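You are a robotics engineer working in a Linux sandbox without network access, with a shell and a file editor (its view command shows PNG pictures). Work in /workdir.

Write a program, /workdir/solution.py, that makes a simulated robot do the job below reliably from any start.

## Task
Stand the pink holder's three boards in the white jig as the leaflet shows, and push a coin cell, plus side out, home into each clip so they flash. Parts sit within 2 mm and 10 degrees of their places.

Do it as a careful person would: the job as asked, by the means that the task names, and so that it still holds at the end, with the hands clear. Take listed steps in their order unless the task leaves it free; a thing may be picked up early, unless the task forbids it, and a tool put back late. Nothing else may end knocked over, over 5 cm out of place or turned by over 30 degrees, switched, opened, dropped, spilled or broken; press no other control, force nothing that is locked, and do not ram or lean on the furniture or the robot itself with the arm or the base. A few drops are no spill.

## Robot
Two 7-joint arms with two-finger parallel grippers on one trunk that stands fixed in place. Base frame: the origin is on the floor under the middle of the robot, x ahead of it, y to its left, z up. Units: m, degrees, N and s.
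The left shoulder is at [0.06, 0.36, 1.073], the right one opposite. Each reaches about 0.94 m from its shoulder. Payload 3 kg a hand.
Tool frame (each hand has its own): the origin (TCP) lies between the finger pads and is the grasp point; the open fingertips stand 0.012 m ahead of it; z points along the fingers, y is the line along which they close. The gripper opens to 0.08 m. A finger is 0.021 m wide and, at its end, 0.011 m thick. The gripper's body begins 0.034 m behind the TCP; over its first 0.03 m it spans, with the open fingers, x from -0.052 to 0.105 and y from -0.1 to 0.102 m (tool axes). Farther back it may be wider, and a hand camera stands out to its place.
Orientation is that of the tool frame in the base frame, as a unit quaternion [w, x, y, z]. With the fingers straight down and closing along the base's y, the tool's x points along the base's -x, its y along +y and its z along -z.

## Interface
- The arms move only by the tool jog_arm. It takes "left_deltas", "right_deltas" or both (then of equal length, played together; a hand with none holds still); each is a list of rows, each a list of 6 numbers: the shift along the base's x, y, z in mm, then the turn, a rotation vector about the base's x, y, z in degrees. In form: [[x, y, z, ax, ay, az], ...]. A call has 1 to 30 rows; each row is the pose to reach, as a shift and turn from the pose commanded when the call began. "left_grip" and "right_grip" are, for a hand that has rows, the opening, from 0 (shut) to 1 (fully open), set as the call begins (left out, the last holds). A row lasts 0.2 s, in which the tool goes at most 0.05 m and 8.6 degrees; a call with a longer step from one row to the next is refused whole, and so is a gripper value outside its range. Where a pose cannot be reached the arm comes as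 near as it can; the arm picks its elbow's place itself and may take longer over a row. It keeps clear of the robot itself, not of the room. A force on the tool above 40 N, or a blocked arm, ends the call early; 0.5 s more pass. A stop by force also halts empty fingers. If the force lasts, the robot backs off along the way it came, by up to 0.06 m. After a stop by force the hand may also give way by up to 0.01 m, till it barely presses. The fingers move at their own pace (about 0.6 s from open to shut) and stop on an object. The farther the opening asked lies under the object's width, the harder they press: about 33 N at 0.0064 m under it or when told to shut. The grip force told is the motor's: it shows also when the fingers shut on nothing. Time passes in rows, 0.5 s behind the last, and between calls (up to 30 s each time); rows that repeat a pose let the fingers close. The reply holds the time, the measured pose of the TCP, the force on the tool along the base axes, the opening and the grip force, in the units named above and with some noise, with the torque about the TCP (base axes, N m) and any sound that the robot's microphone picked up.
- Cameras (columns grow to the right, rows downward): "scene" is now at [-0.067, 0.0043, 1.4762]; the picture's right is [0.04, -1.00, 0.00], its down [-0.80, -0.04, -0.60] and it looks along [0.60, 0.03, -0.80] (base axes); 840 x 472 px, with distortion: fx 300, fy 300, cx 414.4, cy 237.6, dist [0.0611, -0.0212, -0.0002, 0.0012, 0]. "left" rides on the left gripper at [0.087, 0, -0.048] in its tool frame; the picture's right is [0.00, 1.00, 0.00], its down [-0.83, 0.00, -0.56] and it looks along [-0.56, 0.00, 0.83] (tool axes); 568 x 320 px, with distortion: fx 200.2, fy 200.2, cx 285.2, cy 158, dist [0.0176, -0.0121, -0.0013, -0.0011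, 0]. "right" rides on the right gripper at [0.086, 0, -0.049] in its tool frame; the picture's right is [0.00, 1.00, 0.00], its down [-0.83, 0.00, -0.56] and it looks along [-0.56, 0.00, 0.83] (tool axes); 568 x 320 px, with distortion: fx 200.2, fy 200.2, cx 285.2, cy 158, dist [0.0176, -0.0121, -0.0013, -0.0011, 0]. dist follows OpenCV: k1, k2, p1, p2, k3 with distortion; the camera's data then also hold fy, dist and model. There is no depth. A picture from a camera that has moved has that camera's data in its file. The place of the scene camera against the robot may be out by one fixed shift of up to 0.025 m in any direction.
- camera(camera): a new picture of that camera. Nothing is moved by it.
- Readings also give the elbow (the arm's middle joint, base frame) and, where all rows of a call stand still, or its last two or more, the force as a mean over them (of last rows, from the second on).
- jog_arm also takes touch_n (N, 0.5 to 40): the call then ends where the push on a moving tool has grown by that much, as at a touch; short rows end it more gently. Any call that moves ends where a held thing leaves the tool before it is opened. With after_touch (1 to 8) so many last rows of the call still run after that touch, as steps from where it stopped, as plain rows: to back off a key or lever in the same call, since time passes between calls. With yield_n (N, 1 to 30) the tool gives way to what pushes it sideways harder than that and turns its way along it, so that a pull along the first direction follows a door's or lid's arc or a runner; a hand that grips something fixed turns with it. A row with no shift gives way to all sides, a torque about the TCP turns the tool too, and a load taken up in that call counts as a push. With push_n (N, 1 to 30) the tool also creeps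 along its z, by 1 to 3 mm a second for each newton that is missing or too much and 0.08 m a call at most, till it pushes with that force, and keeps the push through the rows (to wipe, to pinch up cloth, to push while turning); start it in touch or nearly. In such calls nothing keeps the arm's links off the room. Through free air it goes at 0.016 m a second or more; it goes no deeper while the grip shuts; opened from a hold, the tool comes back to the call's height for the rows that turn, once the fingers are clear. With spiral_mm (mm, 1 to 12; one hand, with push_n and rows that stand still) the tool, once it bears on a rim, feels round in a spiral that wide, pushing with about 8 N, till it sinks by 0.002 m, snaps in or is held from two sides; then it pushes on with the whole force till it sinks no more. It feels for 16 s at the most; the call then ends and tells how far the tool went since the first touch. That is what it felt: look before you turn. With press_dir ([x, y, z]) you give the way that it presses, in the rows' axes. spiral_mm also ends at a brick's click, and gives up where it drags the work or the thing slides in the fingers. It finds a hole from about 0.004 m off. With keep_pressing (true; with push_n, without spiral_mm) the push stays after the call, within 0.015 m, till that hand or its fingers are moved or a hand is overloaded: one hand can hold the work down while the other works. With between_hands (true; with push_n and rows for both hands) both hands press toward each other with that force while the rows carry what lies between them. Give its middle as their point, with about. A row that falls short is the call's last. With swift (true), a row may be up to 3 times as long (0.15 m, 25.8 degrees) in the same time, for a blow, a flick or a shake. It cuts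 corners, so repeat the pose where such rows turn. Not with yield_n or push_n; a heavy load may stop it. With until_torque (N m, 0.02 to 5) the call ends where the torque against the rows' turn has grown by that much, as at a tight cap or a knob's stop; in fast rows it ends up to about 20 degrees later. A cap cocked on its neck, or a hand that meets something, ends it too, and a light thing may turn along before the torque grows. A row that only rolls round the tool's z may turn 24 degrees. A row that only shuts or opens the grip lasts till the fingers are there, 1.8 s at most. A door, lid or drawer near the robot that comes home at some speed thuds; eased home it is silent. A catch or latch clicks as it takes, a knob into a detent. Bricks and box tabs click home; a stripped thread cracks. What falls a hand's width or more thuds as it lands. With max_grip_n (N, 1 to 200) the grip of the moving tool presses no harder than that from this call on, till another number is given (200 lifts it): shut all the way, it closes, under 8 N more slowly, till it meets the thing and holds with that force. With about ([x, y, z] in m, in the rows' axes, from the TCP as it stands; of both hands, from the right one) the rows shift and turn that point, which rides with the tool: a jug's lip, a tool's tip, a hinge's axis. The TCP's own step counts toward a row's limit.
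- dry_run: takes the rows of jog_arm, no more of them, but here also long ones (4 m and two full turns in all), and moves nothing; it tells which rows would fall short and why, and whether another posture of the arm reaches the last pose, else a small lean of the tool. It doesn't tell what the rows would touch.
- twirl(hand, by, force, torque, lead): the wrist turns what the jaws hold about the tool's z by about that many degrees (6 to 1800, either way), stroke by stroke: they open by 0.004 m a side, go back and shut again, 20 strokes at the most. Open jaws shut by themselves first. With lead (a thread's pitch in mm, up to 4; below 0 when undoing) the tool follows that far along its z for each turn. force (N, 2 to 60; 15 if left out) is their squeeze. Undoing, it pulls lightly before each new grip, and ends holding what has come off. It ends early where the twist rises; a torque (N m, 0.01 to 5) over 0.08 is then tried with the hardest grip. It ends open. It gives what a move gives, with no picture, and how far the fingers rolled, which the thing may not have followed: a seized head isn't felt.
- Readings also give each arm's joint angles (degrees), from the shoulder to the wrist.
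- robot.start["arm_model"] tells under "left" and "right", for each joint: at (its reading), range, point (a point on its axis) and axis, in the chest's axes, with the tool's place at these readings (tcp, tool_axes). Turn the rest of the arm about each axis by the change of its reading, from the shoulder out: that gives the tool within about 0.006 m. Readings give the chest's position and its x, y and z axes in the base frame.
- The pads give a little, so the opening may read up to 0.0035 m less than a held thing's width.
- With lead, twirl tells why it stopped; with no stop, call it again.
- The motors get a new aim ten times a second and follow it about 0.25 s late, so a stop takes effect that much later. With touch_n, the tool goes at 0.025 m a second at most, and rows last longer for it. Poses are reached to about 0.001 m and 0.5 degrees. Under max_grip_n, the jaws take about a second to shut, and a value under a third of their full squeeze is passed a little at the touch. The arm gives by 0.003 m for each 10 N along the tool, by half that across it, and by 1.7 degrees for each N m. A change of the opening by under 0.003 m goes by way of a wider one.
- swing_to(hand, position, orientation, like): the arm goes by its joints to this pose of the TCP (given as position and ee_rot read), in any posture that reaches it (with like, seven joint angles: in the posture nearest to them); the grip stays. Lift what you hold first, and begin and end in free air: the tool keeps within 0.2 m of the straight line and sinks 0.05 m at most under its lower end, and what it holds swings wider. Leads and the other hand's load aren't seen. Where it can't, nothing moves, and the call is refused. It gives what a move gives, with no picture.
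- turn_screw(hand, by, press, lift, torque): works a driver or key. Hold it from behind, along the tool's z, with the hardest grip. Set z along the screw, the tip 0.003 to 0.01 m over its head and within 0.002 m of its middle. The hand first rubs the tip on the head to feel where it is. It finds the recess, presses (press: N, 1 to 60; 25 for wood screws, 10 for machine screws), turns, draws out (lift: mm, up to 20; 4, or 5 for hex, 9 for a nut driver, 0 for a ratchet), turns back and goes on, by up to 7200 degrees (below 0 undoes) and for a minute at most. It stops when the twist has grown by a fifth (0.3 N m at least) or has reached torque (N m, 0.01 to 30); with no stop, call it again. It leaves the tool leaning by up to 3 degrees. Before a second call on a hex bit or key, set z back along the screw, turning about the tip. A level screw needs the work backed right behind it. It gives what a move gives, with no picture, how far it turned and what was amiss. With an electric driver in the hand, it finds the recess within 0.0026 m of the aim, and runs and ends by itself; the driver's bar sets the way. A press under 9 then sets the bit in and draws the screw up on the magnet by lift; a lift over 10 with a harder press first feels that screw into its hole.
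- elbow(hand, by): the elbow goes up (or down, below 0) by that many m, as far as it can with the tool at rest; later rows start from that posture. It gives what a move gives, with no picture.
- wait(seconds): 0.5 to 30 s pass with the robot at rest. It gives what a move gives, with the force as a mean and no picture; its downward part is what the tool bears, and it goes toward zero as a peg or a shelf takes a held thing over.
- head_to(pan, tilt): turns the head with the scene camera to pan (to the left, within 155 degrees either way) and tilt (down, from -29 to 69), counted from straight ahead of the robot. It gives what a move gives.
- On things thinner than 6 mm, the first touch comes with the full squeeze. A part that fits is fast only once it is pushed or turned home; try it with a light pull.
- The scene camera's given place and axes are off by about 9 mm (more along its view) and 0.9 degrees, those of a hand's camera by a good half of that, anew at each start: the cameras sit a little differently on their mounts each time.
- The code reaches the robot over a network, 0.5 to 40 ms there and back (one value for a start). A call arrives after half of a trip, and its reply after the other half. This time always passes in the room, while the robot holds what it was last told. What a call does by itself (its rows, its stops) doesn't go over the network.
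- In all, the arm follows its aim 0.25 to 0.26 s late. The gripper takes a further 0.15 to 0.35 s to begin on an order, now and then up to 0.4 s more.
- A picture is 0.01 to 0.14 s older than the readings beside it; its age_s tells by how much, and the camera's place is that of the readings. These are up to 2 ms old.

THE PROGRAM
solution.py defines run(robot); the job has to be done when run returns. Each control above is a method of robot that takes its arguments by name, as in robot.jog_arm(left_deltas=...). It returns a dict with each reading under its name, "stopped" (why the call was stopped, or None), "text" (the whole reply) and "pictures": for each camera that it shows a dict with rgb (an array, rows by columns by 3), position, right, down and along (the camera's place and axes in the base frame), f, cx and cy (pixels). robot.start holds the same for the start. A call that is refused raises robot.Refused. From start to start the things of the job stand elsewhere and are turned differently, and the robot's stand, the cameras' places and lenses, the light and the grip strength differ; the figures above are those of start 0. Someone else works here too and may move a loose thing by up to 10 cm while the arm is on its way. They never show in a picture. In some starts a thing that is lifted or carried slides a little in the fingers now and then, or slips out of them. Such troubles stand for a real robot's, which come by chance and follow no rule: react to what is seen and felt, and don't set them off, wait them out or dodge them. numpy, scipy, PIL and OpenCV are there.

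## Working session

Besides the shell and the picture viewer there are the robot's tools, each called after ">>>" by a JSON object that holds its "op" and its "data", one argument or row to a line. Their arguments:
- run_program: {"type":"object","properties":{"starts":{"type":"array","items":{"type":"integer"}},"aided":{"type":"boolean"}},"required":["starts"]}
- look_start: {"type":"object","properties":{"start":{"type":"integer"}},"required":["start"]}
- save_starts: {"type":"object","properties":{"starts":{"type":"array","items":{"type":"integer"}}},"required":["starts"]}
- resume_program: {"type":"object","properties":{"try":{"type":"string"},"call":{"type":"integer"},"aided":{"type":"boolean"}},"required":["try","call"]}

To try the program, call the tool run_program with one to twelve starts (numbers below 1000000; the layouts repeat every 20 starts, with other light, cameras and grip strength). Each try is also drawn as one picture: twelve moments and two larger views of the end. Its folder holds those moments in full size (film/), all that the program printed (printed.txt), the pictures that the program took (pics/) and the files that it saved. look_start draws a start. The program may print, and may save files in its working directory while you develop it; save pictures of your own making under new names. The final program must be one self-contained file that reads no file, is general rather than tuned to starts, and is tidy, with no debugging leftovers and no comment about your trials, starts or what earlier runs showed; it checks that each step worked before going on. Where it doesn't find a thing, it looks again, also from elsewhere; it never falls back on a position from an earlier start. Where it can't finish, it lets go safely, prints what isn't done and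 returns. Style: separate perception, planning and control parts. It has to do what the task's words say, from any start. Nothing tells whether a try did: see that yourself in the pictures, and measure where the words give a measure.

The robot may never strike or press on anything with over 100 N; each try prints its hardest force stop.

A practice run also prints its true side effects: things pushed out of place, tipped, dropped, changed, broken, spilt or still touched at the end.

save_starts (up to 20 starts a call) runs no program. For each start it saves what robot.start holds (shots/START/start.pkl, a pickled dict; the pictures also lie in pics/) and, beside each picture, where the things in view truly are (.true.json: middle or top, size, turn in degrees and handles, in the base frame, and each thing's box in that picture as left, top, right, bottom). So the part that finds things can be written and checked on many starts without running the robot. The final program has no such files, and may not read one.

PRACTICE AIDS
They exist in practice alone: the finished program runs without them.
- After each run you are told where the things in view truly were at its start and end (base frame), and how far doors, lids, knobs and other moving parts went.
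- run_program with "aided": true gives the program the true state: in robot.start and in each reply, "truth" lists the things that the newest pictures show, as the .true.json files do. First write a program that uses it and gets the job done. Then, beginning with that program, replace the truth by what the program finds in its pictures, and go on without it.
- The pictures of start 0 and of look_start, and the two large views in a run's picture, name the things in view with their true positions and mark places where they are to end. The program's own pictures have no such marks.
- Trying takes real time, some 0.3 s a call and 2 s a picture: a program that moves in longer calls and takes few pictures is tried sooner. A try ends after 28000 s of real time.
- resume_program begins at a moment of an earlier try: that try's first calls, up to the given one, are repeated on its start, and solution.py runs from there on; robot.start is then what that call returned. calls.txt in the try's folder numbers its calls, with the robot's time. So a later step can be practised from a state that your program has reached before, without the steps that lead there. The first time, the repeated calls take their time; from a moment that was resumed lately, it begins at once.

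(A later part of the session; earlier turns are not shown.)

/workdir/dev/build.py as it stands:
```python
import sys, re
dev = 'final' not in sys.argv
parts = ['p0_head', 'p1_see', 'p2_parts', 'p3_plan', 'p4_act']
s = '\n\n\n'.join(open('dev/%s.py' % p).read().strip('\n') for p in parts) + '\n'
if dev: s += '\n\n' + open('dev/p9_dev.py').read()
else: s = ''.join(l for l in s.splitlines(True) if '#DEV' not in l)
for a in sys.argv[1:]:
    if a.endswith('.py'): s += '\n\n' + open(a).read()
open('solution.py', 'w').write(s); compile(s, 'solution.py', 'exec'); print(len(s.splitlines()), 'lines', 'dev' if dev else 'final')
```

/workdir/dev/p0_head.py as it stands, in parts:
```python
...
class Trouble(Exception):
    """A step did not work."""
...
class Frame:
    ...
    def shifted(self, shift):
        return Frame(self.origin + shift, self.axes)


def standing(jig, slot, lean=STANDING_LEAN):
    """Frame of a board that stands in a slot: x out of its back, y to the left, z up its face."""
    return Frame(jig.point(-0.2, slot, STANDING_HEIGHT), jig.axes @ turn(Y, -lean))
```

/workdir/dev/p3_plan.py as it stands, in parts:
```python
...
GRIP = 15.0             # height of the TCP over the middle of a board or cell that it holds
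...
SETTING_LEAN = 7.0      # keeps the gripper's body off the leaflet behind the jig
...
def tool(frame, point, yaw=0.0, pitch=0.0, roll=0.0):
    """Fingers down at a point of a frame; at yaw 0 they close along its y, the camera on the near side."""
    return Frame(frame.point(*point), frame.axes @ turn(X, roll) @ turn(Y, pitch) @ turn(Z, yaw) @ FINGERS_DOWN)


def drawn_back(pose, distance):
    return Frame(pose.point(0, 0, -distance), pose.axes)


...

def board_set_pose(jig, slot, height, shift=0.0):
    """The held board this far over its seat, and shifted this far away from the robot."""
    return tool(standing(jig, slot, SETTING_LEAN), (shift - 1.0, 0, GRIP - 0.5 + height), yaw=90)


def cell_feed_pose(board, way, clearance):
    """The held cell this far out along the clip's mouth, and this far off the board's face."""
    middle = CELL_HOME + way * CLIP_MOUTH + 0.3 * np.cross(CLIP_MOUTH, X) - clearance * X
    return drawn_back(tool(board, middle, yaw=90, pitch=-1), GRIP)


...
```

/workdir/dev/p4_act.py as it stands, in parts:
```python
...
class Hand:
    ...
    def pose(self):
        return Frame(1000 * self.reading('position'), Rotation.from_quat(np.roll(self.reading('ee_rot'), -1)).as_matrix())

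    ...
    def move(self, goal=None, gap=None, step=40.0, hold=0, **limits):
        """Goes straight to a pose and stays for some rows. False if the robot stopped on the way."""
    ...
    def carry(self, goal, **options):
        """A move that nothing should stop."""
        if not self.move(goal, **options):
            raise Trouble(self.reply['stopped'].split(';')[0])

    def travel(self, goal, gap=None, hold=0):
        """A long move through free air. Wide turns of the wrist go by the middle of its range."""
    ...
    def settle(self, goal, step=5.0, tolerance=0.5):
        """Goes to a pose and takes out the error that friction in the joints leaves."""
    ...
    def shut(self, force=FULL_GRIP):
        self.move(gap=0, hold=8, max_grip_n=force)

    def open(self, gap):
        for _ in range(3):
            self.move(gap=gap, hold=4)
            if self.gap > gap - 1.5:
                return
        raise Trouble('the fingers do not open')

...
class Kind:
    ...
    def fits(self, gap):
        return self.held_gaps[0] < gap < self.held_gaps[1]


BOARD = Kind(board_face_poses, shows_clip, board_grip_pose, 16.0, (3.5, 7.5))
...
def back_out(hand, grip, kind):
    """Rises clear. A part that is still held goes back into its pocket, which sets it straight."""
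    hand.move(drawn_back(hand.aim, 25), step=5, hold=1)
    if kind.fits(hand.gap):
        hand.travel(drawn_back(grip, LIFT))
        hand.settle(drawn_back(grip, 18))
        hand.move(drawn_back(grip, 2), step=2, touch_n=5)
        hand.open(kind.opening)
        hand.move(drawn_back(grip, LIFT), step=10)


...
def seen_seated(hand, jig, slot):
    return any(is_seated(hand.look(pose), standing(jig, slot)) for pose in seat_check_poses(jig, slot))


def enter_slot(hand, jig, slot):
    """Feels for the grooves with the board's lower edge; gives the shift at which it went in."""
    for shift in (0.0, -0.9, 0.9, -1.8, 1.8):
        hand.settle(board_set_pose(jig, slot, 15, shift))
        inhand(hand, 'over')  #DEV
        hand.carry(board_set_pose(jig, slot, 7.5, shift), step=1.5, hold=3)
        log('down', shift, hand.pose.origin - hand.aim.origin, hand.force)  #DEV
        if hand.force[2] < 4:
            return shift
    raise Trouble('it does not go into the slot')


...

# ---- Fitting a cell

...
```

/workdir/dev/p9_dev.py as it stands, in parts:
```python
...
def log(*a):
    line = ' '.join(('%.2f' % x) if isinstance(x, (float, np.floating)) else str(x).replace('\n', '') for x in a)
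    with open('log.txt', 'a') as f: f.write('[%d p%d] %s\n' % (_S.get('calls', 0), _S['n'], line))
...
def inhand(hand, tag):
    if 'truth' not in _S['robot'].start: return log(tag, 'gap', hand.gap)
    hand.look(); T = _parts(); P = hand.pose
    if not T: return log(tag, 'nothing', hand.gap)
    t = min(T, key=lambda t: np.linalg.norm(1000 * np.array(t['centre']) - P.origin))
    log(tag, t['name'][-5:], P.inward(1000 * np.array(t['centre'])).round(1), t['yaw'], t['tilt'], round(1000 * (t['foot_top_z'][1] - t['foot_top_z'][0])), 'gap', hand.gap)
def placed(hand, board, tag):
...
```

```bash
cd /workdir && python - <<'E'
import glob,re,numpy as np
np.set_printoptions(precision=1,suppress=True,linewidth=200)
G=[];D=[];P=[]
for f in sorted(glob.glob('runs/05[0-2]_*/log.txt')+glob.glob('runs/049_*/log.txt')):
    for l in open(f):
        m=re.search(r'\] grip board \[(.*?)\]',l)
        if m: G.append(np.array(m.group(1).split(),float))
        m=re.search(r'\] down (\S+) \[(.*?)\] \[(.*?)\]',l)
        if m: D.append((f[5:-8],float(m.group(1)),np.array((m.group(2)+' '+m.group(3)).split(),float)))
        m=re.search(r'\] deep \[(.*?)\] \[(.*?)\]',l)
        if m: P.append((f[5:-8],np.array((m.group(1)+' '+m.group(2)).split(),float)))
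G=np.array(G); print(len(G),G.mean(0),G.std(0)); print(np.sort(G[:,0]))
A=np.array([d[2] for d in D]); print('down',len(D),A.mean(0),A.std(0))
for d in D:
    if d[2][5]>1.5 or d[1]: print(d)
A=np.array([d[1] for d in P]); print('deep',len(P),A.mean(0),A.std(0))
for d in P:
    if d[1][5]>1.8 or abs(d[1][4])>2.5: print(d)
E
grep -h "flasher board" -A8 shots/*/pics/*right*.true.json 2>/dev/null | head -30; ls shots | head -30 | tr '\n' ' '
```

```text
57 [ 0.1 -0.  14.9] [0.5 0.4 0.5]
[-0.7 -0.7 -0.6 -0.6 -0.6 -0.6 -0.4 -0.4 -0.4 -0.4 -0.4 -0.3 -0.3 -0.3 -0.3 -0.2 -0.2 -0.2 -0.2 -0.1 -0.1 -0.1 -0.1 -0.   0.  -0.   0.   0.1  0.1  0.1  0.1  0.2  0.3  0.4  0.4  0.4  0.4  0.4  0.4
  0.4  0.4  0.5  0.5  0.5  0.6  0.6  0.6  0.6  0.7  0.7  0.7  0.8  0.9  1.   1.2  1.2  1.4]
down 84 [-0.2 -0.1  0.3 -0.5 -0.1  0.6] [0.3 0.6 0.7 1.  0.3 1.1]
('050_start14', 0.0, array([ 0.5,  0.2,  1.3, -0.6, -0.2,  2.2]))
('050_start16', 0.0, array([ 0.6,  1. ,  0.9, -0.6,  0.1,  1.9]))
('050_start17', 0.0, array([ 0.6, -0.1,  0.9, -1. , -0.2,  2.3]))
('050_start18', 0.0, array([-0.4,  0.1,  0.7,  1.6,  0.5,  1.9]))
('050_start22', 0.0, array([ 0.2,  0. , -0.4, -1.8, -0.3,  1.8]))
('050_start23', 0.0, array([-0.2,  0.3,  1.3, -0.9,  0. ,  2.2]))
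('051_start19', 0.0, array([ 0.2,  2. ,  1.8, -3.5, -0.8,  4.4]))
('051_start19', -0.9, array([ 0.3, -0.1,  0.2, -0.7, -0.3,  0.1]))
('051_start19', 0.0, array([-0. ,  0.7,  1.8, -2.9, -0.4,  3.7]))
('051_start22', 0.0, array([-0.5,  0.1,  0.7, -0.8, -0.2,  1.9]))
('052_start100', 0.0, array([-0. ,  0.1,  1.3, -2.2, -0.6,  4.4]))
('052_start100', -0.9, array([ 0.6,  0.6, -0.2, -1.2,  0.1,  0. ]))
('052_start101', 0.0, array([ 0.2, -0.5,  1.8, -1.1, -1.4,  2.3]))
('052_start105', 0.0, array([ 0.2,  0.9,  1.6, -1.9, -0.8,  3.4]))
('052_start106', 0.0, array([ 0. ,  0.2,  1.1, -1.2, -0.4,  2.8]))
('052_start109', 0.0, array([-0.4, -0.5,  2.2, -3.2,  0.4,  4.1]))
('052_start109', -0.9, array([-0.5,  0.6,  0.4,  0.4,  0.1,  0.6]))
('052_start111', 0.0, array([-0.7,  0.8,  1.2, -1.4, -0.8,  2.5]))
deep 81 [-0.4  0.1  0.4 -1.3  0.1  0.8] [0.3 0.4 1.  1.9 1.3 1.8]
('050_start14', array([-0.4,  0.3,  1.4, -2.7,  0.7,  2.1]))
('050_start16', array([ 0.1,  0.2,  1.8, -4.2, -2.6,  5.5]))
('050_start22', array([-0.4,  0.3,  1. , -1.7,  0.1,  2.8]))
('050_start23', array([-0.8,  0.6,  0.5,  0.9,  2.5,  0.4]))
('051_start12', array([ 0.3,  0. ,  3.2, -2. , -3. ,  5.4]))
('052_start101', array([-0.1, -0.5,  4.8, -6.9, -7. , 11.5]))
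('052_start105', array([-0.7,  1.4,  4. , -5.6, -2. ,  8.4]))
('052_start107', array([-0.4, -0.4,  1. ,  1.5,  2.9,  0.5]))
{"time_s": 0.0, "things": [{"name": "flasher board", "centre": [0.41, -0.02, 0.768], "size": [0.034, 0.021, 0.006], "yaw": 0.0, "tilt": 92, "foot_top_z": [0.758, 0.779], "box": [510, -16, 525, -8]}, {"name": "fresh coin cell", "centre": [0.41, 0.13, 0.768], "size": [0.02, 0.02, 0.003], "yaw": -90.0, "tilt": 90, "foot_top_z": [0.758, 0.778]}, {"name": "flasher board", "centre": [0.41, -0.06, 0.768], "size": [0.034, 0.021, 0.006], "yaw": -180.0, "tilt": 92, "foot_top_z": [0.758, 0.779], "box": [482, -18, 495, -10]}, {"name": "fresh coin cell", "centre": [0.41, 0.085, 0.768], "size": [0.02, 0.02, 0.003], "yaw": -90.0, "tilt": 90, "foot_top_z": [0.758, 0.778]}, {"name": "flasher board", "centre": [0.41, -0.1, 0.768], "size": [0.034, 0.021, 0.006], "yaw": 0.0, "tilt": 92, "foot_top_z": [0.758, 0.779], "box": [453, -19, 466, -11]}, {"name": "fresh coin cell", "centre": [0.41, 0.04, 0.768], "size": [0.02, 0.02, 0.003], "yaw": -90.0, "tilt": 90, "foot_top_z": [0.758, 0.778]}, {"name": "leaflet", "centre": [0.671, 0.015, 0.883], "size": [0.42, 0.193, 0.265], "yaw": -90.0, "tilt": 0, "foot_top_z": [0.75, 1.015], "box": [339, 99, 587, 309]}, {"name": "strip of 14 circuit boards", "centre": [0.822, 0.264, 0.753], "size": [0.034, 0.294, 0.006], "yaw": -93.0, "tilt": 180, "foot_top_z": [0.75, 0.756]}, {"name": "strip of 13 circuit boards", "centre": [0.816, 0.333, 0.777], "size": [0.034, 0.273, 0.006], "yaw": 74.0, "tilt": 4, "foot_top_z": [0.769, 0.786]}, {"name": "strip of 11 circuit boards", "centre": [0.795, 0.368, 0.774], "size": [0.034, 0.231, 0.006], "yaw": 87.0, "tilt": 2, "foot_top_z": [0.768, 0.779]}, {"name": "strip of 13 circuit boards", "centre": [0.837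, 0.304, 0.765], "size": [0.034, 0.273, 0.006], "yaw": -94.0, "tilt": 177, "foot_top_z": [0.761, 0.769]}, {"name": "strip of 13 circuit boards", "centre": [0.835, 0.293, 0.759], "size": [0.034, 0.273, 0.006], "yaw": 88.0, "tilt": 0, "foot_top_z": [0.756, 0.762]}, {"name": "strip of 14 circuit boards", "centre": [0.829, 0.34, 0.766], "size": [0.034, 0.294, 0.006], "yaw": -91.0, "tilt": 176, "foot_top_z": [0.761, 0.77]}, {"name": "strip of 14 circuit boards", "centre": [0.843, 0.3, 0.753], "size": [0.034, 0.294, 0.006], "yaw": -92.0, "tilt": 180, "foot_top_z": [0.75, 0.756]}, {"name": "strip of 14 circuit boards", "centre": [0.84, 0.335, 0.759], "size": [0.034, 0.294, 0.006], "yaw": 91.0, "tilt": 0, "foot_top_z": [0.756, 0.762]}, {"name": "strip of 14 circuit boards", "centre": [0.821, 0.369, 0.762], "size": [0.034, 0.294, 0.006], "yaw": 94.0, "tilt": 3, "foot_top_z": [0.757, 0.766]}]}
--
{"time_s": 0.0, "things": [{"name": "fresh coin cell", "centre": [0.41, 0.18, 0.768], "size": [0.02, 0.02, 0.003], "yaw": -90.0, "tilt": 90, "foot_top_z": [0.758, 0.778]}, {"name": "fresh coin cell", "centre": [0.41, 0.135, 0.768], "size": [0.02, 0.02, 0.003], "yaw": -90.0, "tilt": 90, "foot_top_z": [0.758, 0.778]}, {"name": "flasher board", "centre": [0.41, -0.05, 0.768], "size": [0.034, 0.021, 0.006], "yaw": 0.0, "tilt": 92, "foot_top_z": [0.758, 0.779]}, {"name": "fresh coin cell", "centre": [0.41, 0.09, 0.768], "size": [0.02, 0.02, 0.003], "yaw": -90.0, "tilt": 90, "foot_top_z": [0.758, 0.778]}, {"name": "leaflet", "centre": [0.675, 0.062, 0.883], "size": [0.42, 0.193, 0.265], "yaw": -92.0, "tilt": 0, "foot_top_z": [0.75, 1.015], "box": [344, 97, 587, 324]}, {"name": "strip of 14 circuit boards", "centre": [0.822, 0.314, 0.753], "size": [0.034, 0.294, 0.006], "yaw": -93.0, "tilt": 180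, "foot_top_z": [0.75, 0.756]}, {"name": "strip of 13 circuit boards", "centre": [0.816, 0.383, 0.777], "size": [0.034, 0.273, 0.006], "yaw": 74.0, "tilt": 4, "foot_top_z": [0.769, 0.786]}, {"name": "strip of 11 circuit boards", "centre": [0.795, 0.418, 0.774], "size": [0.034, 0.231, 0.006], "yaw": 87.0, "tilt": 2, "foot_top_z": [0.768, 0.779]}, {"name": "strip of 13 circuit boards", "centre": [0.837, 0.354, 0.765], "size": [0.034, 0.273, 0.006], "yaw": -94.0, "tilt": 177, "foot_top_z": [0.761, 0.769]}, {"name": "strip of 13 circuit boards", "centre": [0.835, 0.343, 0.759], "size": [0.034, 0.273, 0.006], "yaw": 88.0, "tilt": 0, "foot_top_z": [0.756, 0.762]}, {"name": "strip of 14 circuit boards", "centre": [0.829, 0.391, 0.766], "size": [0.034, 0.294, 0.006], "yaw": -91.0, "tilt": 176, "foot_top_z": [0.761, 0.77]}, {"name": "strip of 14 circuit boards", "centre": [0.842, 0.35, 0.753], "size": [0.034, 0.294, 0.006], "yaw": -92.0, "tilt": 180, "foot_top_z": [0.75, 0.756]}, {"name": "strip of 14 circuit boards", "centre": [0.84, 0.385, 0.759], "size": [0.034, 0.294, 0.006], "yaw": 91.0, "tilt": 0, "foot_top_z": [0.756, 0.762]}]}
--
{"time_s": 0.0, "things": [{"name": "flasher board", "centre": [0.31, 0.03, 0.768], "size": [0.034, 0.021, 0.006], "yaw": 0.0, "tilt": 92, "foot_top_z": [0.758, 0.779]}, {"name": "fresh coin cell", "centre": [0.31, 0.18, 0.768], "size": [0.02, 0.02, 0.003], "yaw": -90.0, "tilt": 90, "foot_top_z": [0.758, 0.778]}, {"name": "fresh coin cell", "centre": [0.31, 0.135, 0.768], "size": [0.02, 0.02, 0.003], "yaw": -90.0, "tilt": 90, "foot_top_z": [0.758, 0.778]}, {"name": "flasher board", "centre": [0.31, -0.05, 0.768], "size": [0.034, 0.021, 0.006], "yaw": 0.0, "tilt": 92, "foot_top_z": [0.758, 0.779]}, {"name": "fresh coin cell", "centre": [0.31, 0.09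, 0.768], "size": [0.02, 0.02, 0.003], "yaw": -90.0, "tilt": 90, "foot_top_z": [0.758, 0.778]}, {"name": "leaflet", "centre": [0.571, 0.065, 0.883], "size": [0.42, 0.193, 0.265], "yaw": -90.0, "tilt": 0, "foot_top_z": [0.75, 1.015], "box": [326, -12, 586, 232]}, {"name": "strip of 14 circuit boards", "centre": [0.722, 0.314, 0.753], "size": [0.034, 0.294, 0.006], "yaw": -93.0, "tilt": 180, "foot_top_z": [0.75, 0.756]}, {"name": "strip of 13 circuit boards", "centre": [0.716, 0.383, 0.777], "size": [0.034, 0.273, 0.006], "yaw": 74.0, "tilt": 4, "foot_top_z": [0.769, 0.786]}, {"name": "strip of 13 circuit boards", "centre": [0.737, 0.354, 0.765], "size": [0.034, 0.273, 0.006], "yaw": -94.0, "tilt": 177, "foot_top_z": [0.761, 0.769]}, {"name": "strip of 13 circuit boards", "centre": [0.735, 0.343, 0.759], "size": [0.034, 0.273, 0.006], "yaw": 88.0, "tilt": 0, "foot_top_z": [0.756, 0.762]}, {"name": "strip of 11 circuit boards", "centre": [0.695, 0.418, 0.774], "size": [0.034, 0.231, 0.006], "yaw": 87.0, "tilt": 2, "foot_top_z": [0.768, 0.779]}, {"name": "strip of 14 circuit boards", "centre": [0.729, 0.391, 0.766], "size": [0.034, 0.294, 0.006], "yaw": -91.0, "tilt": 176, "foot_top_z": [0.761, 0.77]}, {"name": "strip of 14 circuit boards", "centre": [0.742, 0.35, 0.753], "size": [0.034, 0.294, 0.006], "yaw": -92.0, "tilt": 180, "foot_top_z": [0.75, 0.756]}, {"name": "strip of 14 circuit boards", "centre": [0.74, 0.385, 0.759], "size": [0.034, 0.294, 0.006], "yaw": 91.0, "tilt": 0, "foot_top_z": [0.756, 0.762]}, {"name": "parts tray", "centre": [0.76, -0.01, 0.767], "size": [0.15, 0.11, 0.035], "yaw": 87.0, "tilt": 0, "foot_top_z": [0.75, 0.785], "box": [346, 142, 385, 193]}, {"name": "strip of 14 circuit boards", "centre": [0.721, 0.419, 0.762], "size": [0.034, 0.294, 0.006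], "yaw": 94.0, "tilt": 3, "foot_top_z": [0.757, 0.766]}]}
--
{"time_s": 0.0, "things": [{"name": "flasher board", "centre": [0.31, 0.08, 0.768], "size": [0.034, 0.021, 0.006], "yaw": 0.0, "tilt": 92, "foot_top_z": [0.758, 0.779]}, {"name": "fresh coin cell", "centre": [0.31, 0.23, 0.768], "size": [0.02, 0.02, 0.003], "yaw": -90.0, "tilt": 90, "foot_top_z": [0.758, 0.778]}, {"name": "flasher board", "centre": [0.31, 0.041, 0.768], "size": [0.034, 0.021, 0.006], "yaw": -180.0, "tilt": 92, "foot_top_z": [0.758, 0.779]}, {"name": "fresh coin cell", "centre": [0.31, 0.185, 0.768], "size": [0.02, 0.02, 0.003], "yaw": -90.0, "tilt": 90, "foot_top_z": [0.758, 0.778]}, {"name": "flasher board", "centre": [0.31, 0.0, 0.768], "size": [0.034, 0.021, 0.006], "yaw": 0.0, "tilt": 92, "foot_top_z": [0.758, 0.779]}, {"name": "fresh coin cell", "centre": [0.31, 0.14, 0.768], "size": [0.02, 0.02, 0.003], "yaw": -90.0, "tilt": 90, "foot_top_z": [0.758, 0.778]}, {"name": "leaflet", "centre": [0.571, 0.115, 0.883], "size": [0.42, 0.193, 0.265], "yaw": -90.0, "tilt": 0, "foot_top_z": [0.75, 1.015], "box": [269, 89, 587, 335]}, {"name": "strip of 14 circuit boards", "centre": [0.722, 0.364, 0.753], "size": [0.034, 0.294, 0.006], "yaw": -93.0, "tilt": 180, "foot_top_z": [0.75, 0.756]}, {"name": "strip of 13 circuit boards", "centre": [0.716, 0.433, 0.777], "size": [0.034, 0.273, 0.006], "yaw": 74.0, "tilt": 4, "foot_top_z": [0.769, 0.786]}, {"name": "strip of 11 circuit boards", "centre": [0.694, 0.468, 0.774], "size": [0.034, 0.231, 0.006], "yaw": 87.0, "tilt": 2, "foot_top_z": [0.768, 0.779]}, {"name": "strip of 13 circuit boards", "centre": [0.737, 0.404, 0.765], "size": [0.034, 0.273, 0.006], "yaw": -94.0, "tilt": 177, "foot_top_z": [0.761, 0.769]}, {"name": "strip of 13 circuit boards", "centre":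 [0.735, 0.393, 0.759], "size": [0.034, 0.273, 0.006], "yaw": 88.0, "tilt": 0, "foot_top_z": [0.756, 0.762]}, {"name": "strip of 14 circuit boards", "centre": [0.729, 0.441, 0.766], "size": [0.034, 0.294, 0.006], "yaw": -91.0, "tilt": 176, "foot_top_z": [0.761, 0.77]}, {"name": "strip of 14 circuit boards", "centre": [0.742, 0.4, 0.753], "size": [0.034, 0.294, 0.006], "yaw": -92.0, "tilt": 180, "foot_top_z": [0.75, 0.756]}, {"name": "strip of 14 circuit boards", "centre": [0.74, 0.435, 0.759], "size": [0.034, 0.294, 0.006], "yaw": 91.0, "tilt": 0, "foot_top_z": [0.756, 0.762]}, {"name": "strip of 14 circuit boards", "centre": [0.721, 0.469, 0.762], "size": [0.034, 0.294, 0.006], "yaw": 94.0, "tilt": 3, "foot_top_z": [0.757, 0.766]}]}
--
{"time_s": 0.0, "things": [{"name": "flasher board", "centre": [0.36, 0.13, 0.768], "size": [0.034, 0.021, 0.006], "yaw": 0.0, "tilt": 92, "foot_top_z": [0.758, 0.779]}, {"name": "fresh coin cell", "centre": [0.36, 0.28, 0.768], "size": [0.02, 0.02, 0.003], "yaw": -90.0, "tilt": 90, "foot_top_z": [0.758, 0.778]}, {"name": "flasher board", "centre": [0.36, 0.091, 0.768], "size": [0.034, 0.021, 0.006], "yaw": -180.0, "tilt": 92, "foot_top_z": [0.758, 0.779]}, {"name": "fresh coin cell", "centre": [0.36, 0.235, 0.768], "size": [0.02, 0.02, 0.003], "yaw": -90.0, "tilt": 90, "foot_top_z": [0.758, 0.778]}, {"name": "flasher board", "centre": [0.36, 0.05, 0.768], "size": [0.034, 0.021, 0.006], "yaw": 0.0, "tilt": 92, "foot_top_z": [0.758, 0.779]}, {"name": "fresh coin cell", "centre": [0.36, 0.19, 0.768], "size": [0.02, 0.02, 0.003], "yaw": -90.0, "tilt": 90, "foot_top_z": [0.758, 0.778]}, {"name": "leaflet", "centre": [0.621, 0.165, 0.883], "size": [0.42, 0.193, 0.265], "yaw": -90.0, "tilt": 0, "foot_top_z": [0.75, 1.015], "box": [316, 47, 584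, 265]}, {"name": "strip of 11 circuit boards", "centre": [0.744, 0.518, 0.774], "size": [0.034, 0.231, 0.006], "yaw": 87.0, "tilt": 2, "foot_top_z": [0.768, 0.779]}, {"name": "strip of 13 circuit boards", "centre": [0.766, 0.483, 0.777], "size": [0.034, 0.273, 0.006], "yaw": 74.0, "tilt": 4, "foot_top_z": [0.769, 0.786]}, {"name": "parts tray", "centre": [0.81, 0.09, 0.767], "size": [0.15, 0.11, 0.035], "yaw": 87.0, "tilt": 0, "foot_top_z": [0.75, 0.785], "box": [336, 169, 349, 208]}, {"name": "strip of 14 circuit boards", "centre": [0.772, 0.414, 0.753], "size": [0.034, 0.294, 0.006], "yaw": -93.0, "tilt": 180, "foot_top_z": [0.75, 0.756]}, {"name": "strip of 14 circuit boards", "centre": [0.779, 0.491, 0.766], "size": [0.034, 0.294, 0.006], "yaw": -91.0, "tilt": 176, "foot_top_z": [0.761, 0.77]}, {"name": "strip of 13 circuit boards", "centre": [0.787, 0.454, 0.765], "size": [0.034, 0.273, 0.006], "yaw": -94.0, "tilt": 177, "foot_top_z": [0.761, 0.769]}, {"name": "strip of 13 circuit boards", "centre": [0.785, 0.443, 0.759], "size": [0.034, 0.273, 0.006], "yaw": 88.0, "tilt": 0, "foot_top_z": [0.756, 0.762]}, {"name": "strip of 14 circuit boards", "centre": [0.771, 0.519, 0.762], "size": [0.034, 0.294, 0.006], "yaw": 94.0, "tilt": 3, "foot_top_z": [0.757, 0.766]}, {"name": "plug charger", "centre": [0.565, 0.735, 0.762], "size": [0.062, 0.036, 0.024], "yaw": 105.0, "tilt": 0, "foot_top_z": [0.75, 0.774]}]}
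--
{"time_s": 0.0, "things": [{"name": "flasher board", "centre": [0.31, -0.02, 0.768], "size": [0.034, 0.021, 0.006], "yaw": 0.0, "tilt": 92, "foot_top_z": [0.758, 0.779]}, {"name": "fresh coin cell", "centre": [0.31, 0.13, 0.768], "size": [0.02, 0.02, 0.003], "yaw": -90.0, "tilt": 90, "foot_top_z": [0.758, 0.778]}, {"name": "flasher board", "centre": [0.31, -0.06, 0.768], "size": [0.034, 0.021, 0.006], "yaw": -180.0, "tilt": 92, "foot_top_z": [0.758, 0.779]}, {"name": "fresh coin cell", "centre": [0.31, 0.085, 0.768], "size": [0.02, 0.02, 0.003], "yaw": -90.0, "tilt": 90, "foot_top_z": [0.758, 0.778]}, {"name": "flasher board", "centre": [0.31, -0.1, 0.768], "size": [0.034, 0.021, 0.006], "yaw": 0.0, "tilt": 92, "foot_top_z": [0.758, 0.779]}, {"name": "fresh coin cell", "centre": [0.31, 0.04, 0.768], "size": [0.02, 0.02, 0.003], "yaw": -90.0, "tilt": 90, "foot_top_z": [0.758, 0.778]}, {"name": "leaflet", "centre": [0.571, 0.015, 0.883], "size": [0.42, 0.193, 0.265], "yaw": -90.0, "tilt": 0, "foot_top_z": [0.75, 1.015], "box": [336, 42, 585, 250]}, {"name": "strip of 13 circuit boards", "centre": [0.716, 0.333, 0.777], "size": [0.034, 0.273, 0.006], "yaw": 74.0, "tilt": 4, "foot_top_z": [0.769, 0.786]}, {"name": "strip of 14 circuit boards", "centre": [0.722, 0.264, 0.753], "size": [0.034, 0.294, 0.006], "yaw": -93.0, "tilt": 180, "foot_top_z": [0.75, 0.756]}, {"name": "strip of 13 circuit boards", "centre": [0.737, 0.304, 0.765], "size": [0.034, 0.273, 0.006], "yaw": -94.0, "tilt": 177, "foot_top_z": [0.761, 0.769]}, {"name": "strip of 11 circuit boards", "centre": [0.695, 0.368, 0.774], "size": [0.034, 0.231, 0.006], "yaw": 87.0, "tilt": 2, "foot_top_z": [0.768, 0.779]}, {"name": "strip of 13 circuit boards", "centre": [0.735, 0.293, 0.759], "size": [0.034, 0.273, 0.006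], "yaw": 88.0, "tilt": 0, "foot_top_z": [0.756, 0.762]}, {"name": "strip of 14 circuit boards", "centre": [0.729, 0.34, 0.766], "size": [0.034, 0.294, 0.006], "yaw": -91.0, "tilt": 176, "foot_top_z": [0.761, 0.77]}, {"name": "strip of 14 circuit boards", "centre": [0.743, 0.3, 0.753], "size": [0.034, 0.294, 0.006], "yaw": -92.0, "tilt": 180, "foot_top_z": [0.75, 0.756]}, {"name": "strip of 14 circuit boards", "centre": [0.74, 0.335, 0.759], "size": [0.034, 0.294, 0.006], "yaw": 91.0, "tilt": 0, "foot_top_z": [0.756, 0.762]}, {"name": "strip of 14 circuit boards", "centre": [0.721, 0.369, 0.762], "size": [0.034, 0.294, 0.006], "yaw": 94.0, "tilt": 3, "foot_top_z": [0.757, 0.766]}]}
< truncated lines 43-50 >
...0.571, 0.065, 0.883], "size": [0.42, 0.193, 0.265], "yaw": -90.0, "tilt": 0, "foot_top_z": [0.75, 1.015], "box": [325, 51, 585, 315]}, {"name": "strip of 11 circuit boards", "centre": [0.695, 0.418, 0.774], "size": [0.034, 0.231, 0.006], "yaw": 87.0, "tilt": 2, "foot_top_z": [0.768, 0.779]}, {"name": "strip of 14 circuit boards", "centre": [0.722, 0.314, 0.753], "size": [0.034, 0.294, 0.006], "yaw": -93.0, "tilt": 180, "foot_top_z": [0.75, 0.756]}, {"name": "strip of 13 circuit boards", "centre": [0.737, 0.354, 0.765], "size": [0.034, 0.273, 0.006], "yaw": -94.0, "tilt": 177, "foot_top_z": [0.761, 0.769]}, {"name": "strip of 13 circuit boards", "centre": [0.735, 0.343, 0.759], "size": [0.034, 0.273, 0.006], "yaw": 88.0, "tilt": 0, "foot_top_z": [0.756, 0.762]}, {"name": "strip of 14 circuit boards", "centre": [0.729, 0.39, 0.766], "size": [0.034, 0.294, 0.006], "yaw": -91.0, "tilt": 176, "foot_top_z": [0.761, 0.77]}, {"name": "strip of 14 circuit boards", "centre": [0.743, 0.35, 0.753], "size": [0.034, 0.294, 0.006], "yaw": -92.0, "tilt": 180, "foot_top_z": [0.75,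 0.756]}, {"name": "strip of 14 circuit boards", "centre": [0.74, 0.385, 0.759], "size": [0.034, 0.294, 0.006], "yaw": 91.0, "tilt": 0, "foot_top_z": [0.756, 0.762]}, {"name": "strip of 14 circuit boards", "centre": [0.721, 0.419, 0.762], "size": [0.034, 0.294, 0.006], "yaw": 94.0, "tilt": 3, "foot_top_z": [0.757, 0.766]}, {"name": "strip of 15 circuit boards", "centre": [0.742, 0.392, 0.753], "size": [0.034, 0.315, 0.006], "yaw": -89.0, "tilt": 180, "foot_top_z": [0.75, 0.756]}]}
--
{"time_s": 0.0, "things": [{"name": "flasher board", "centre": [0.31, 0.03, 0.768], "size": [0.034, 0.021, 0.006], "yaw": 0.0, "tilt": 92, "foot_top_z": [0.758, 0.779]}, {"name": "fresh coin cell", "centre": [0.31, 0.18, 0.768], "size": [0.02, 0.02, 0.003], "yaw": -90.0, "tilt": 90, "foot_top_z": [0.758, 0.778]}, {"name": "flasher board", "centre": [0.31, -0.01, 0.768], "size": [0.034, 0.021, 0.006], "yaw": -180.0, "tilt": 92, "foot_top_z": [0.758, 0.779]}, {"name": "fresh coin cell", "centre": [0.31, 0.135, 0.768], "size": [0.02, 0.02, 0.003], "yaw": -90.0, "tilt": 90, "foot_top_z": [0.758, 0.778]}, {"name": "flasher board", "centre": [0.31, -0.05, 0.768], "size": [0.034, 0.021, 0.006], "yaw": 0.0, "tilt": 92, "foot_top_z": [0.758, 0.779]}, {"name": "fresh coin cell", "centre": [0.31, 0.09, 0.768], "size": [0.02, 0.02, 0.003], "yaw": -90.0, "tilt": 90, "foot_top_z": [0.758, 0.778]}, {"name": "leaflet", "centre": [0.571, 0.065, 0.883], "size": [0.42, 0.193, 0.265], "yaw": -90.0, "tilt": 0, "foot_top_z": [0.75, 1.015], "box": [377, -20, 583, 273]}, {"name": "parts tray", "centre": [0.76, -0.01, 0.767], "size": [0.15, 0.11, 0.035], "yaw": 87.0, "tilt": 0, "foot_top_z": [0.75, 0.785], "box": [390, 147, 503, 206]}, {"name": "strip of 14 circuit boards", "centre": [0.722, 0.314, 0.753], "size": [0.034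, 0.294, 0.006], "yaw": -93.0, "tilt": 180, "foot_top_z": [0.75, 0.756], "box": [546, 203, 559, 212]}, {"name": "strip of 13 circuit boards", "centre": [0.716, 0.383, 0.777], "size": [0.034, 0.273, 0.006], "yaw": 74.0, "tilt": 4, "foot_top_z": [0.769, 0.786]}, {"name": "strip of 11 circuit boards", "centre": [0.695, 0.418, 0.774], "size": [0.034, 0.231, 0.006], "yaw": 87.0, "tilt": 2, "foot_top_z": [0.768, 0.779]}, {"name": "strip of 13 circuit boards", "centre": [0.737, 0.354, 0.765], "size": [0.034, 0.273, 0.006], "yaw": -94.0, "tilt": 177, "foot_top_z": [0.761, 0.769]}, {"name": "strip of 13 circuit boards", "centre": [0.735, 0.343, 0.759], "size": [0.034, 0.273, 0.006], "yaw": 88.0, "tilt": 0, "foot_top_z": [0.756, 0.762]}, {"name": "strip of 14 circuit boards", "centre": [0.729, 0.39, 0.766], "size": [0.034, 0.294, 0.006], "yaw": -91.0, "tilt": 176, "foot_top_z": [0.761, 0.77]}, {"name": "strip of 14 circuit boards", "centre": [0.743, 0.35, 0.753], "size": [0.034, 0.294, 0.006], "yaw": -92.0, "tilt": 180, "foot_top_z": [0.75, 0.756], "box": [554, 212, 562, 217]}, {"name": "strip of 14 circuit boards", "centre": [0.74, 0.385, 0.759], "size": [0.034, 0.294, 0.006], "yaw": 91.0, "tilt": 0, "foot_top_z": [0.756, 0.762]}]}
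--
{"time_s": 0.0, "things": [{"name": "flasher board", "centre": [0.31, 0.03, 0.768], "size": [0.034, 0.021, 0.006], "yaw": 0.0, "tilt": 92, "foot_top_z": [0.758, 0.779]}, {"name": "fresh coin cell", "centre": [0.31, 0.18, 0.768], "size": [0.02, 0.02, 0.003], "yaw": -90.0, "tilt": 90, "foot_top_z": [0.758, 0.778]}, {"name": "flasher board", "centre": [0.31, -0.009, 0.768], "size": [0.034, 0.021, 0.006], "yaw": -180.0, "tilt": 92, "foot_top_z": [0.758, 0.779]}, {"name": "fresh coin cell", "centre": [0.31, 0.135, 0.768], "size": [0.02, 0.02, 0.003], "yaw": -90.0, "tilt": 90, "foot_top_z": [0.758, 0.778]}, {"name": "flasher board", "centre": [0.31, -0.05, 0.768], "size": [0.034, 0.021, 0.006], "yaw": 0.0, "tilt": 92, "foot_top_z": [0.758, 0.779]}, {"name": "fresh coin cell", "centre": [0.31, 0.09, 0.768], "size": [0.02, 0.02, 0.003], "yaw": -90.0, "tilt": 90, "foot_top_z": [0.758, 0.778]}, {"name": "leaflet", "centre": [0.571, 0.065, 0.883], "size": [0.42, 0.193, 0.265], "yaw": -90.0, "tilt": 0, "foot_top_z": [0.75, 1.015], "box": [334, 47, 584, 335]}, {"name": "strip of 13 circuit boards", "centre": [0.716, 0.383, 0.777], "size": [0.034, 0.273, 0.006], "yaw": 74.0, "tilt": 4, "foot_top_z": [0.769, 0.786]}, {"name": "strip of 14 circuit boards", "centre": [0.722, 0.314, 0.753], "size": [0.034, 0.294, 0.006], "yaw": -93.0, "tilt": 180, "foot_top_z": [0.75, 0.756]}, {"name": "strip of 13 circuit boards", "centre": [0.737, 0.354, 0.765], "size": [0.034, 0.273, 0.006], "yaw": -94.0, "tilt": 177, "foot_top_z": [0.761, 0.769]}, {"name": "strip of 11 circuit boards", "centre": [0.695, 0.418, 0.774], "size": [0.034, 0.231, 0.006], "yaw": 87.0, "tilt": 2, "foot_top_z": [0.768, 0.779]}, {"name": "strip of 13 circuit boards", "centre": [0.735, 0.343, 0.759], "size": [0.034, 0.273, 0.006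], "yaw": 88.0, "tilt": 0, "foot_top_z": [0.756, 0.762]}, {"name": "strip of 14 circuit boards", "centre": [0.729, 0.391, 0.766], "size": [0.034, 0.294, 0.006], "yaw": -91.0, "tilt": 176, "foot_top_z": [0.761, 0.77]}, {"name": "strip of 14 circuit boards", "centre": [0.742, 0.35, 0.753], "size": [0.034, 0.294, 0.006], "yaw": -92.0, "tilt": 180, "foot_top_z": [0.75, 0.756]}, {"name": "strip of 14 circuit boards", "centre": [0.74, 0.385, 0.759], "size": [0.034, 0.294, 0.006], "yaw": 91.0, "tilt": 0, "foot_top_z": [0.756, 0.762]}, {"name": "strip of 14 circuit boards", "centre": [0.721, 0.419, 0.762], "size": [0.034, 0.294, 0.006], "yaw": 94.0, "tilt": 3, "foot_top_z": [0.757, 0.766]}]}
--
{"time_s": 0.0, "things": [{"name": "flasher board", "centre": [0.31, 0.03, 0.768], "size": [0.034, 0.021, 0.006], "yaw": 0.0, "tilt": 92, "foot_top_z": [0.758, 0.779]}, {"name": "fresh coin cell", "centre": [0.31, 0.18, 0.768], "size": [0.02, 0.02, 0.003], "yaw": -90.0, "tilt": 90, "foot_top_z": [0.758, 0.778]}, {"name": "fresh coin cell", "centre": [0.31, 0.135, 0.768], "size": [0.02, 0.02, 0.003], "yaw": -90.0, "tilt": 90, "foot_top_z": [0.758, 0.778]}, {"name": "flasher board", "centre": [0.31, -0.05, 0.768], "size": [0.034, 0.021, 0.006], "yaw": 0.0, "tilt": 92, "foot_top_z": [0.758, 0.779]}, {"name": "fresh coin cell", "centre": [0.31, 0.09, 0.768], "size": [0.02, 0.02, 0.003], "yaw": -90.0, "tilt": 90, "foot_top_z": [0.758, 0.778]}, {"name": "leaflet", "centre": [0.556, 0.061, 0.883], "size": [0.42, 0.193, 0.265], "yaw": -91.0, "tilt": 0, "foot_top_z": [0.75, 1.015], "box": [286, 16, 581, 290]}, {"name": "strip of 14 circuit boards", "centre": [0.722, 0.314, 0.753], "size": [0.034, 0.294, 0.006], "yaw": -93.0, "tilt": 180, "foot_top_z": [0.75, 0.756]}, {"name": "strip of 13 circuit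 boards", "centre": [0.716, 0.383, 0.777], "size": [0.034, 0.273, 0.006], "yaw": 74.0, "tilt": 4, "foot_top_z": [0.769, 0.786]}, {"name": "strip of 13 circuit boards", "centre": [0.735, 0.343, 0.759], "size": [0.034, 0.273, 0.006], "yaw": 88.0, "tilt": 0, "foot_top_z": [0.756, 0.762]}, {"name": "strip of 13 circuit boards", "centre": [0.737, 0.354, 0.765], "size": [0.034, 0.273, 0.006], "yaw": -94.0, "tilt": 177, "foot_top_z": [0.761, 0.769]}, {"name": "strip of 11 circuit boards", "centre": [0.695, 0.418, 0.774], "size": [0.034, 0.231, 0.006], "yaw": 87.0, "tilt": 2, "foot_top_z": [0.768, 0.779]}, {"name": "strip of 14 circuit boards", "centre": [0.742, 0.35, 0.753], "size": [0.034, 0.294, 0.006], "yaw": -92.0, "tilt": 180, "foot_top_z": [0.75, 0.756]}, {"name": "strip of 14 circuit boards", "centre": [0.729, 0.391, 0.766], "size": [0.034, 0.294, 0.006], "yaw": -91.0, "tilt": 176, "foot_top_z": [0.761, 0.77]}, {"name": "strip of 14 circuit boards", "centre": [0.74, 0.385, 0.759], "size": [0.034, 0.294, 0.006], "yaw": 91.0, "tilt": 0, "foot_top_z": [0.756, 0.762]}, {"name": "strip of 14 circuit boards", "centre": [0.721, 0.419, 0.762], "size": [0.034, 0.294, 0.006], "yaw": 94.0, "tilt": 3, "foot_top_z": [0.757, 0.766]}, {"name": "strip of 15 circuit boards", "centre": [0.742, 0.392, 0.753], "size": [0.034, 0.315, 0.006], "yaw": -89.0, "tilt": 180, "foot_top_z": [0.75, 0.756]}]}
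--
{"time_s": 0.0, "things": [{"name": "flasher board", "centre": [0.31, 0.03, 0.768], "size": [0.034, 0.021, 0.006], "yaw": 0.0, "tilt": 92, "foot_top_z": [0.758, 0.779]}, {"name": "fresh coin cell", "centre": [0.31, 0.18, 0.768], "size": [0.02, 0.02, 0.003], "yaw": -90.0, "tilt": 90, "foot_top_z": [0.758, 0.778]}, {"name": "flasher board", "centre": [0.31, -0.009, 0.768], "size": [0.034, 0.021, 0.006], "yaw": -180.0, "tilt": 92, "foot_top_z": [0.758, 0.779]}, {"name": "fresh coin cell", "centre": [0.31, 0.135, 0.768], "size": [0.02, 0.02, 0.003], "yaw": -90.0, "tilt": 90, "foot_top_z": [0.758, 0.778]}, {"name": "flasher board", "centre": [0.31, -0.05, 0.768], "size": [0.034, 0.021, 0.006], "yaw": 0.0, "tilt": 92, "foot_top_z": [0.758, 0.779]}, {"name": "fresh coin cell", "centre": [0.31, 0.09, 0.768], "size": [0.02, 0.02, 0.003], "yaw": -90.0, "tilt": 90, "foot_top_z": [0.758, 0.778]}, {"name": "leaflet", "centre": [0.556, 0.061, 0.883], "size": [0.42, 0.193, 0.265], "yaw": -91.0, "tilt": 0, "foot_top_z": [0.75, 1.015], "box": [313, -13, 587, 224]}, {"name": "strip of 14 circuit boards", "centre": [0.722, 0.314, 0.753], "size": [0.034, 0.294, 0.006], "yaw": -93.0, "tilt": 180, "foot_top_z": [0.75, 0.756]}, {"name": "parts tray", "centre": [0.76, -0.01, 0.767], "size": [0.15, 0.11, 0.035], "yaw": 87.0, "tilt": 0, "foot_top_z": [0.75, 0.785], "box": [336, 147, 359, 196]}, {"name": "strip of 13 circuit boards", "centre": [0.716, 0.383, 0.777], "size": [0.034, 0.273, 0.006], "yaw": 74.0, "tilt": 4, "foot_top_z": [0.769, 0.786]}, {"name": "strip of 13 circuit boards", "centre": [0.735, 0.343, 0.759], "size": [0.034, 0.273, 0.006], "yaw": 88.0, "tilt": 0, "foot_top_z": [0.756, 0.762]}, {"name": "strip of 13 circuit boards", "centre": [0.737, 0.354, 0.765], "size": [0.034, 0.273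, 0.006], "yaw": -94.0, "tilt": 177, "foot_top_z": [0.761, 0.769]}, {"name": "strip of 11 circuit boards", "centre": [0.695, 0.418, 0.774], "size": [0.034, 0.231, 0.006], "yaw": 87.0, "tilt": 2, "foot_top_z": [0.768, 0.779]}, {"name": "strip of 14 circuit boards", "centre": [0.742, 0.35, 0.753], "size": [0.034, 0.294, 0.006], "yaw": -92.0, "tilt": 180, "foot_top_z": [0.75, 0.756]}, {"name": "strip of 14 circuit boards", "centre": [0.729, 0.391, 0.766], "size": [0.034, 0.294, 0.006], "yaw": -91.0, "tilt": 176, "foot_top_z": [0.761, 0.77]}, {"name": "strip of 14 circuit boards", "centre": [0.74, 0.385, 0.759], "size": [0.034, 0.294, 0.006], "yaw": 91.0, "tilt": 0, "foot_top_z": [0.756, 0.762]}]}
--
{"time_s": 0.0, "things": [{"name": "flasher board", "centre": [0.36, 0.03, 0.768], "size": [0.034, 0.021, 0.006], "yaw": 0.0, "tilt": 92, "foot_top_z": [0.758, 0.779]}, {"name": "fresh coin cell", "centre": [0.36, 0.18, 0.768], "size": [0.02, 0.02, 0.003], "yaw": -90.0, "tilt": 90, "foot_top_z": [0.758, 0.778]}, {"name": "flasher board", "centre": [0.36, -0.01, 0.768], "size": [0.034, 0.021, 0.006], "yaw": -180.0, "tilt": 92, "foot_top_z": [0.758, 0.779]}, {"name": "fresh coin cell", "centre": [0.36, 0.135, 0.768], "size": [0.02, 0.02, 0.003], "yaw": -90.0, "tilt": 90, "foot_top_z": [0.758, 0.778]}, {"name": "flasher board", "centre": [0.36, -0.05, 0.768], "size": [0.034, 0.021, 0.006], "yaw": 0.0, "tilt": 92, "foot_top_z": [0.758, 0.779]}, {"name": "fresh coin cell", "centre": [0.36, 0.09, 0.768], "size": [0.02, 0.02, 0.003], "yaw": -90.0, "tilt": 90, "foot_top_z": [0.758, 0.778]}, {"name": "leaflet", "centre": [0.594, 0.062, 0.883], "size": [0.42, 0.193, 0.265], "yaw": -89.0, "tilt": 0, "foot_top_z": [0.75, 1.015], "box": [336, 39, 586, 232]}, {"name": "strip of 11 circuit boards",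 "centre": [0.745, 0.418, 0.774], "size": [0.034, 0.231, 0.006], "yaw": 87.0, "tilt": 2, "foot_top_z": [0.768, 0.779]}, {"name": "strip of 13 circuit boards", "centre": [0.766, 0.383, 0.777], "size": [0.034, 0.273, 0.006], "yaw": 74.0, "tilt": 4, "foot_top_z": [0.769, 0.786]}, {"name": "strip of 14 circuit boards", "centre": [0.772, 0.314, 0.753], "size": [0.034, 0.294, 0.006], "yaw": -93.0, "tilt": 180, "foot_top_z": [0.75, 0.756]}]}
--
0 1 10 11 12 13 14 15 16 17 18 19 2 3 4 5 6 7 8 9 
```

```bash
cd /workdir && grep -h '\] in ' runs/05[123]*/log.txt | awk '{print $4,$5,$6}' | sort -k2 -n | tail -4 && python - <<'E'
s=open('dev/p3_plan.py').read()
a=s.index('def board_set_pose'); b=s.index('def cell_feed_pose')
s=s[:a]+'''def board_set_pose(jig, slot, height, across=0.0, along=0.0):
    """The held board this far over its seat, shifted across the slot (x) and along it (y)."""
    return tool(standing(jig, slot, SETTING_LEAN), (across - 1.3, along - 0.2, GRIP - 0.5 + height), yaw=90)


'''+s[b:]
open('dev/p3_plan.py','w').write(s)
s=open('dev/p4_act.py').read()
a=s.index('def enter_slot'); b=s.index('# ---- Fitting a cell')
s=s[:a]+'''def lower_board(hand, jig, slot):
    """Feels the board down into the grooves. Where it catches, it rises and comes down a little aside."""
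    along = 0.0
    for across in (0.0, -0.8, 0.8, -0.4, -1.6, 1.6, 0.4):
        hand.settle(board_set_pose(jig, slot, 15, across, along))
        inhand(hand, 'over')  #DEV
        for height in (7.5, 5.5, 3.5):
            hand.carry(board_set_pose(jig, slot, height, across, along), step=1.5, hold=3)
            push = hand.force @ jig.axes
            log('down', height, across, along, hand.pose.origin - hand.aim.origin, push)  #DEV
            if push[2] > 3.5:
                break
        else:
            return
        along += np.clip(0.5 * push[1], -0.8, 0.8)
    raise Trouble('it does not go into the slot')


def set_board(hand, jig, slot):
    # The last stretch is slow: the leaflet may have been put within the gripper's sweep.
    hand.travel(board_set_pose(jig, slot, 26, across=-35))
    hand.carry(board_set_pose(jig, slot, 26), step=5)
    lower_board(hand, jig, slot)
    hand.open(BOARD.opening)
    hand.carry(board_set_pose(jig, slot, 26), step=10)
    seated = seen_seated(hand, jig, slot)
    placed(hand, standing(jig, slot), 'stood')  #DEV
    if not seated:
        hand.travel(board_set_pose(jig, slot, 35), gap=40)
        hand.move(board_set_pose(jig, slot, 4), step=3, touch_n=4)
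        hand.shut()
        inhand(hand, 'regrip')  #DEV
        raise Trouble('it did not sit down in the slot')


'''+s[b:]
s=s.replace('''    """Rises clear. A part that is still held goes back into its pocket, which sets it straight."""
    hand.move(drawn_back(hand.aim, 25), step=5, hold=1)
    if kind.fits(hand.gap):
''','''    """Rises clear. Whatever the fingers may still hold goes back into the pocket, which sets it straight."""
    hand.move(drawn_back(hand.aim, 25), step=5, hold=1)
    if hand.gap < kind.held_gaps[1]:
''')
open('dev/p4_act.py','w').write(s)
E
cat > dev/inj2.py <<'E'
_low = lower_board
_offs = [(1.3, 1.3), (-1.5, -1.3), (-1.3, 1.6)]
def lower_board(hand, jig, slot):
    o = _offs.pop(0) if _offs else (0, 0)
    log('INJ', o); _low(hand, jig.shifted(np.array([*o, 0])), slot)
_feed = feed_cell
_co = [(1.3, 0.8), (-1.3, -0.8), (-1.0, 1.0)]
def feed_cell(hand, board):
    o = _co.pop(0) if _co else (0, 0)
    log('INJ', o); _feed(hand, board.shifted(np.array([*o, 0])))
E
python dev/build.py dev/inj2.py
```

```text
0.70 1.42 -0.36
0.70 1.56 1.56
0.70 1.70 0.33
0.70 2.18 0.13
955 lines dev
```

>>> {"op": "run_program", "data": {
  "starts": [1,5],
  "aided": true
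}}

```text
start 1: the program ran to its end; ended at 568 s after 328 calls; force stops 1, the hardest at 40 N; side effects: none; picture: runs/054_start1/film.png
truly, at the start (base frame, m): fresh coin cell middle [0.41, 0.18, 0.768], turned -90.0 degrees; fresh coin cell middle [0.41, 0.135, 0.768], turned -90.0 degrees; flasher board middle [0.41, -0.05, 0.768], turned 0.0 degrees; fresh coin cell middle [0.41, 0.09, 0.768], turned -90.0 degrees; leaflet middle [0.675, 0.062, 0.883], turned -92.0 degrees; strip of 14 circuit boards middle [0.822, 0.314, 0.753], turned -93.0 degrees; strip of 13 circuit boards middle [0.816, 0.383, 0.777], turned 74.0 degrees; strip of 11 circuit boards middle [0.795, 0.418, 0.774], turned 87.0 degrees; strip of 13 circuit boards middle [0.837, 0.354, 0.765], turned -94.0 degrees; strip of 13 circuit boards middle [0.835, 0.343, 0.759], turned 88.0 degrees; strip of 14 circuit boards middle [0.829, 0.391, 0.766], turned -91.0 degrees; strip of 14 circuit boards middle [0.842, 0.35, 0.753], turned -92.0 degrees; strip of 14 circuit boards middle [0.84, 0.385, 0.759], turned 91.0 degrees
truly, at the end (base frame, m): flasher board middle [0.503, 0.121, 0.776], turned -90.0 degrees; fresh coin cell middle [0.502, 0.122, 0.776], turned -88.0 degrees; flasher board middle [0.503, 0.065, 0.776], turned -90.0 degrees; fresh coin cell middle [0.502, 0.066, 0.776], turned -88.0 degrees; flasher board middle [0.503, 0.009, 0.776], turned -90.0 degrees; fresh coin cell middle [0.502, 0.01, 0.776], turned -88.0 degrees; leaflet middle [0.675, 0.062, 0.883], turned -92.0 degrees; plug charger middle [0.615, 0.635, 0.762], turned 105.0 degrees
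Done: three boards stand in the jig and flash.

start 5: the program ran to its end; ended at 563 s after 313 calls; force stops 0; side effects: none; picture: runs/054_start5/film.png
truly, at the start (base frame, m): flasher board middle [0.36, 0.08, 0.768], turned 0.0 degrees; fresh coin cell middle [0.36, 0.23, 0.768], turned -90.0 degrees; flasher board middle [0.36, 0.04, 0.768], turned -180.0 degrees; fresh coin cell middle [0.36, 0.185, 0.768], turned -90.0 degrees; flasher board middle [0.36, 0.0, 0.768], turned 0.0 degrees; fresh coin cell middle [0.36, 0.14, 0.768], turned -90.0 degrees; leaflet middle [0.621, 0.115, 0.883], turned -90.0 degrees; strip of 11 circuit boards middle [0.745, 0.468, 0.774], turned 87.0 degrees; strip of 13 circuit boards middle [0.766, 0.433, 0.777], turned 74.0 degrees; strip of 14 circuit boards middle [0.779, 0.44, 0.766], turned -91.0 degrees; strip of 13 circuit boards middle [0.787, 0.404, 0.765], turned -94.0 degrees; strip of 14 circuit boards middle [0.772, 0.364, 0.753], turned -93.0 degrees; strip of 14 circuit boards middle [0.771, 0.469, 0.762], turned 94.0 degrees; strip of 13 circuit boards middle [0.785, 0.393, 0.759], turned 88.0 degrees; strip of 14 circuit boards middle [0.773, 0.499, 0.767], turned -82.0 degrees; strip of 14 circuit boards middle [0.79, 0.435, 0.759], turned 91.0 degrees
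truly, at the end (base frame, m): flasher board middle [0.453, 0.171, 0.776], turned -90.0 degrees; fresh coin cell middle [0.452, 0.172, 0.776], turned -88.0 degrees; flasher board middle [0.453, 0.115, 0.776], turned -90.0 degrees; fresh coin cell middle [0.452, 0.116, 0.776], turned -88.0 degrees; flasher board middle [0.453, 0.059, 0.776], turned -90.0 degrees; fresh coin cell middle [0.452, 0.059, 0.776], turned -89.0 degrees; leaflet middle [0.621, 0.115, 0.883], turned -90.0 degrees; plug charger middle [0.565, 0.685, 0.762], turned 105.0 degrees; strip of 9 circuit boards middle [0.714, 0.654, 0.757], turned 107.0 degrees
Done: three boards stand in the jig and flash.
```

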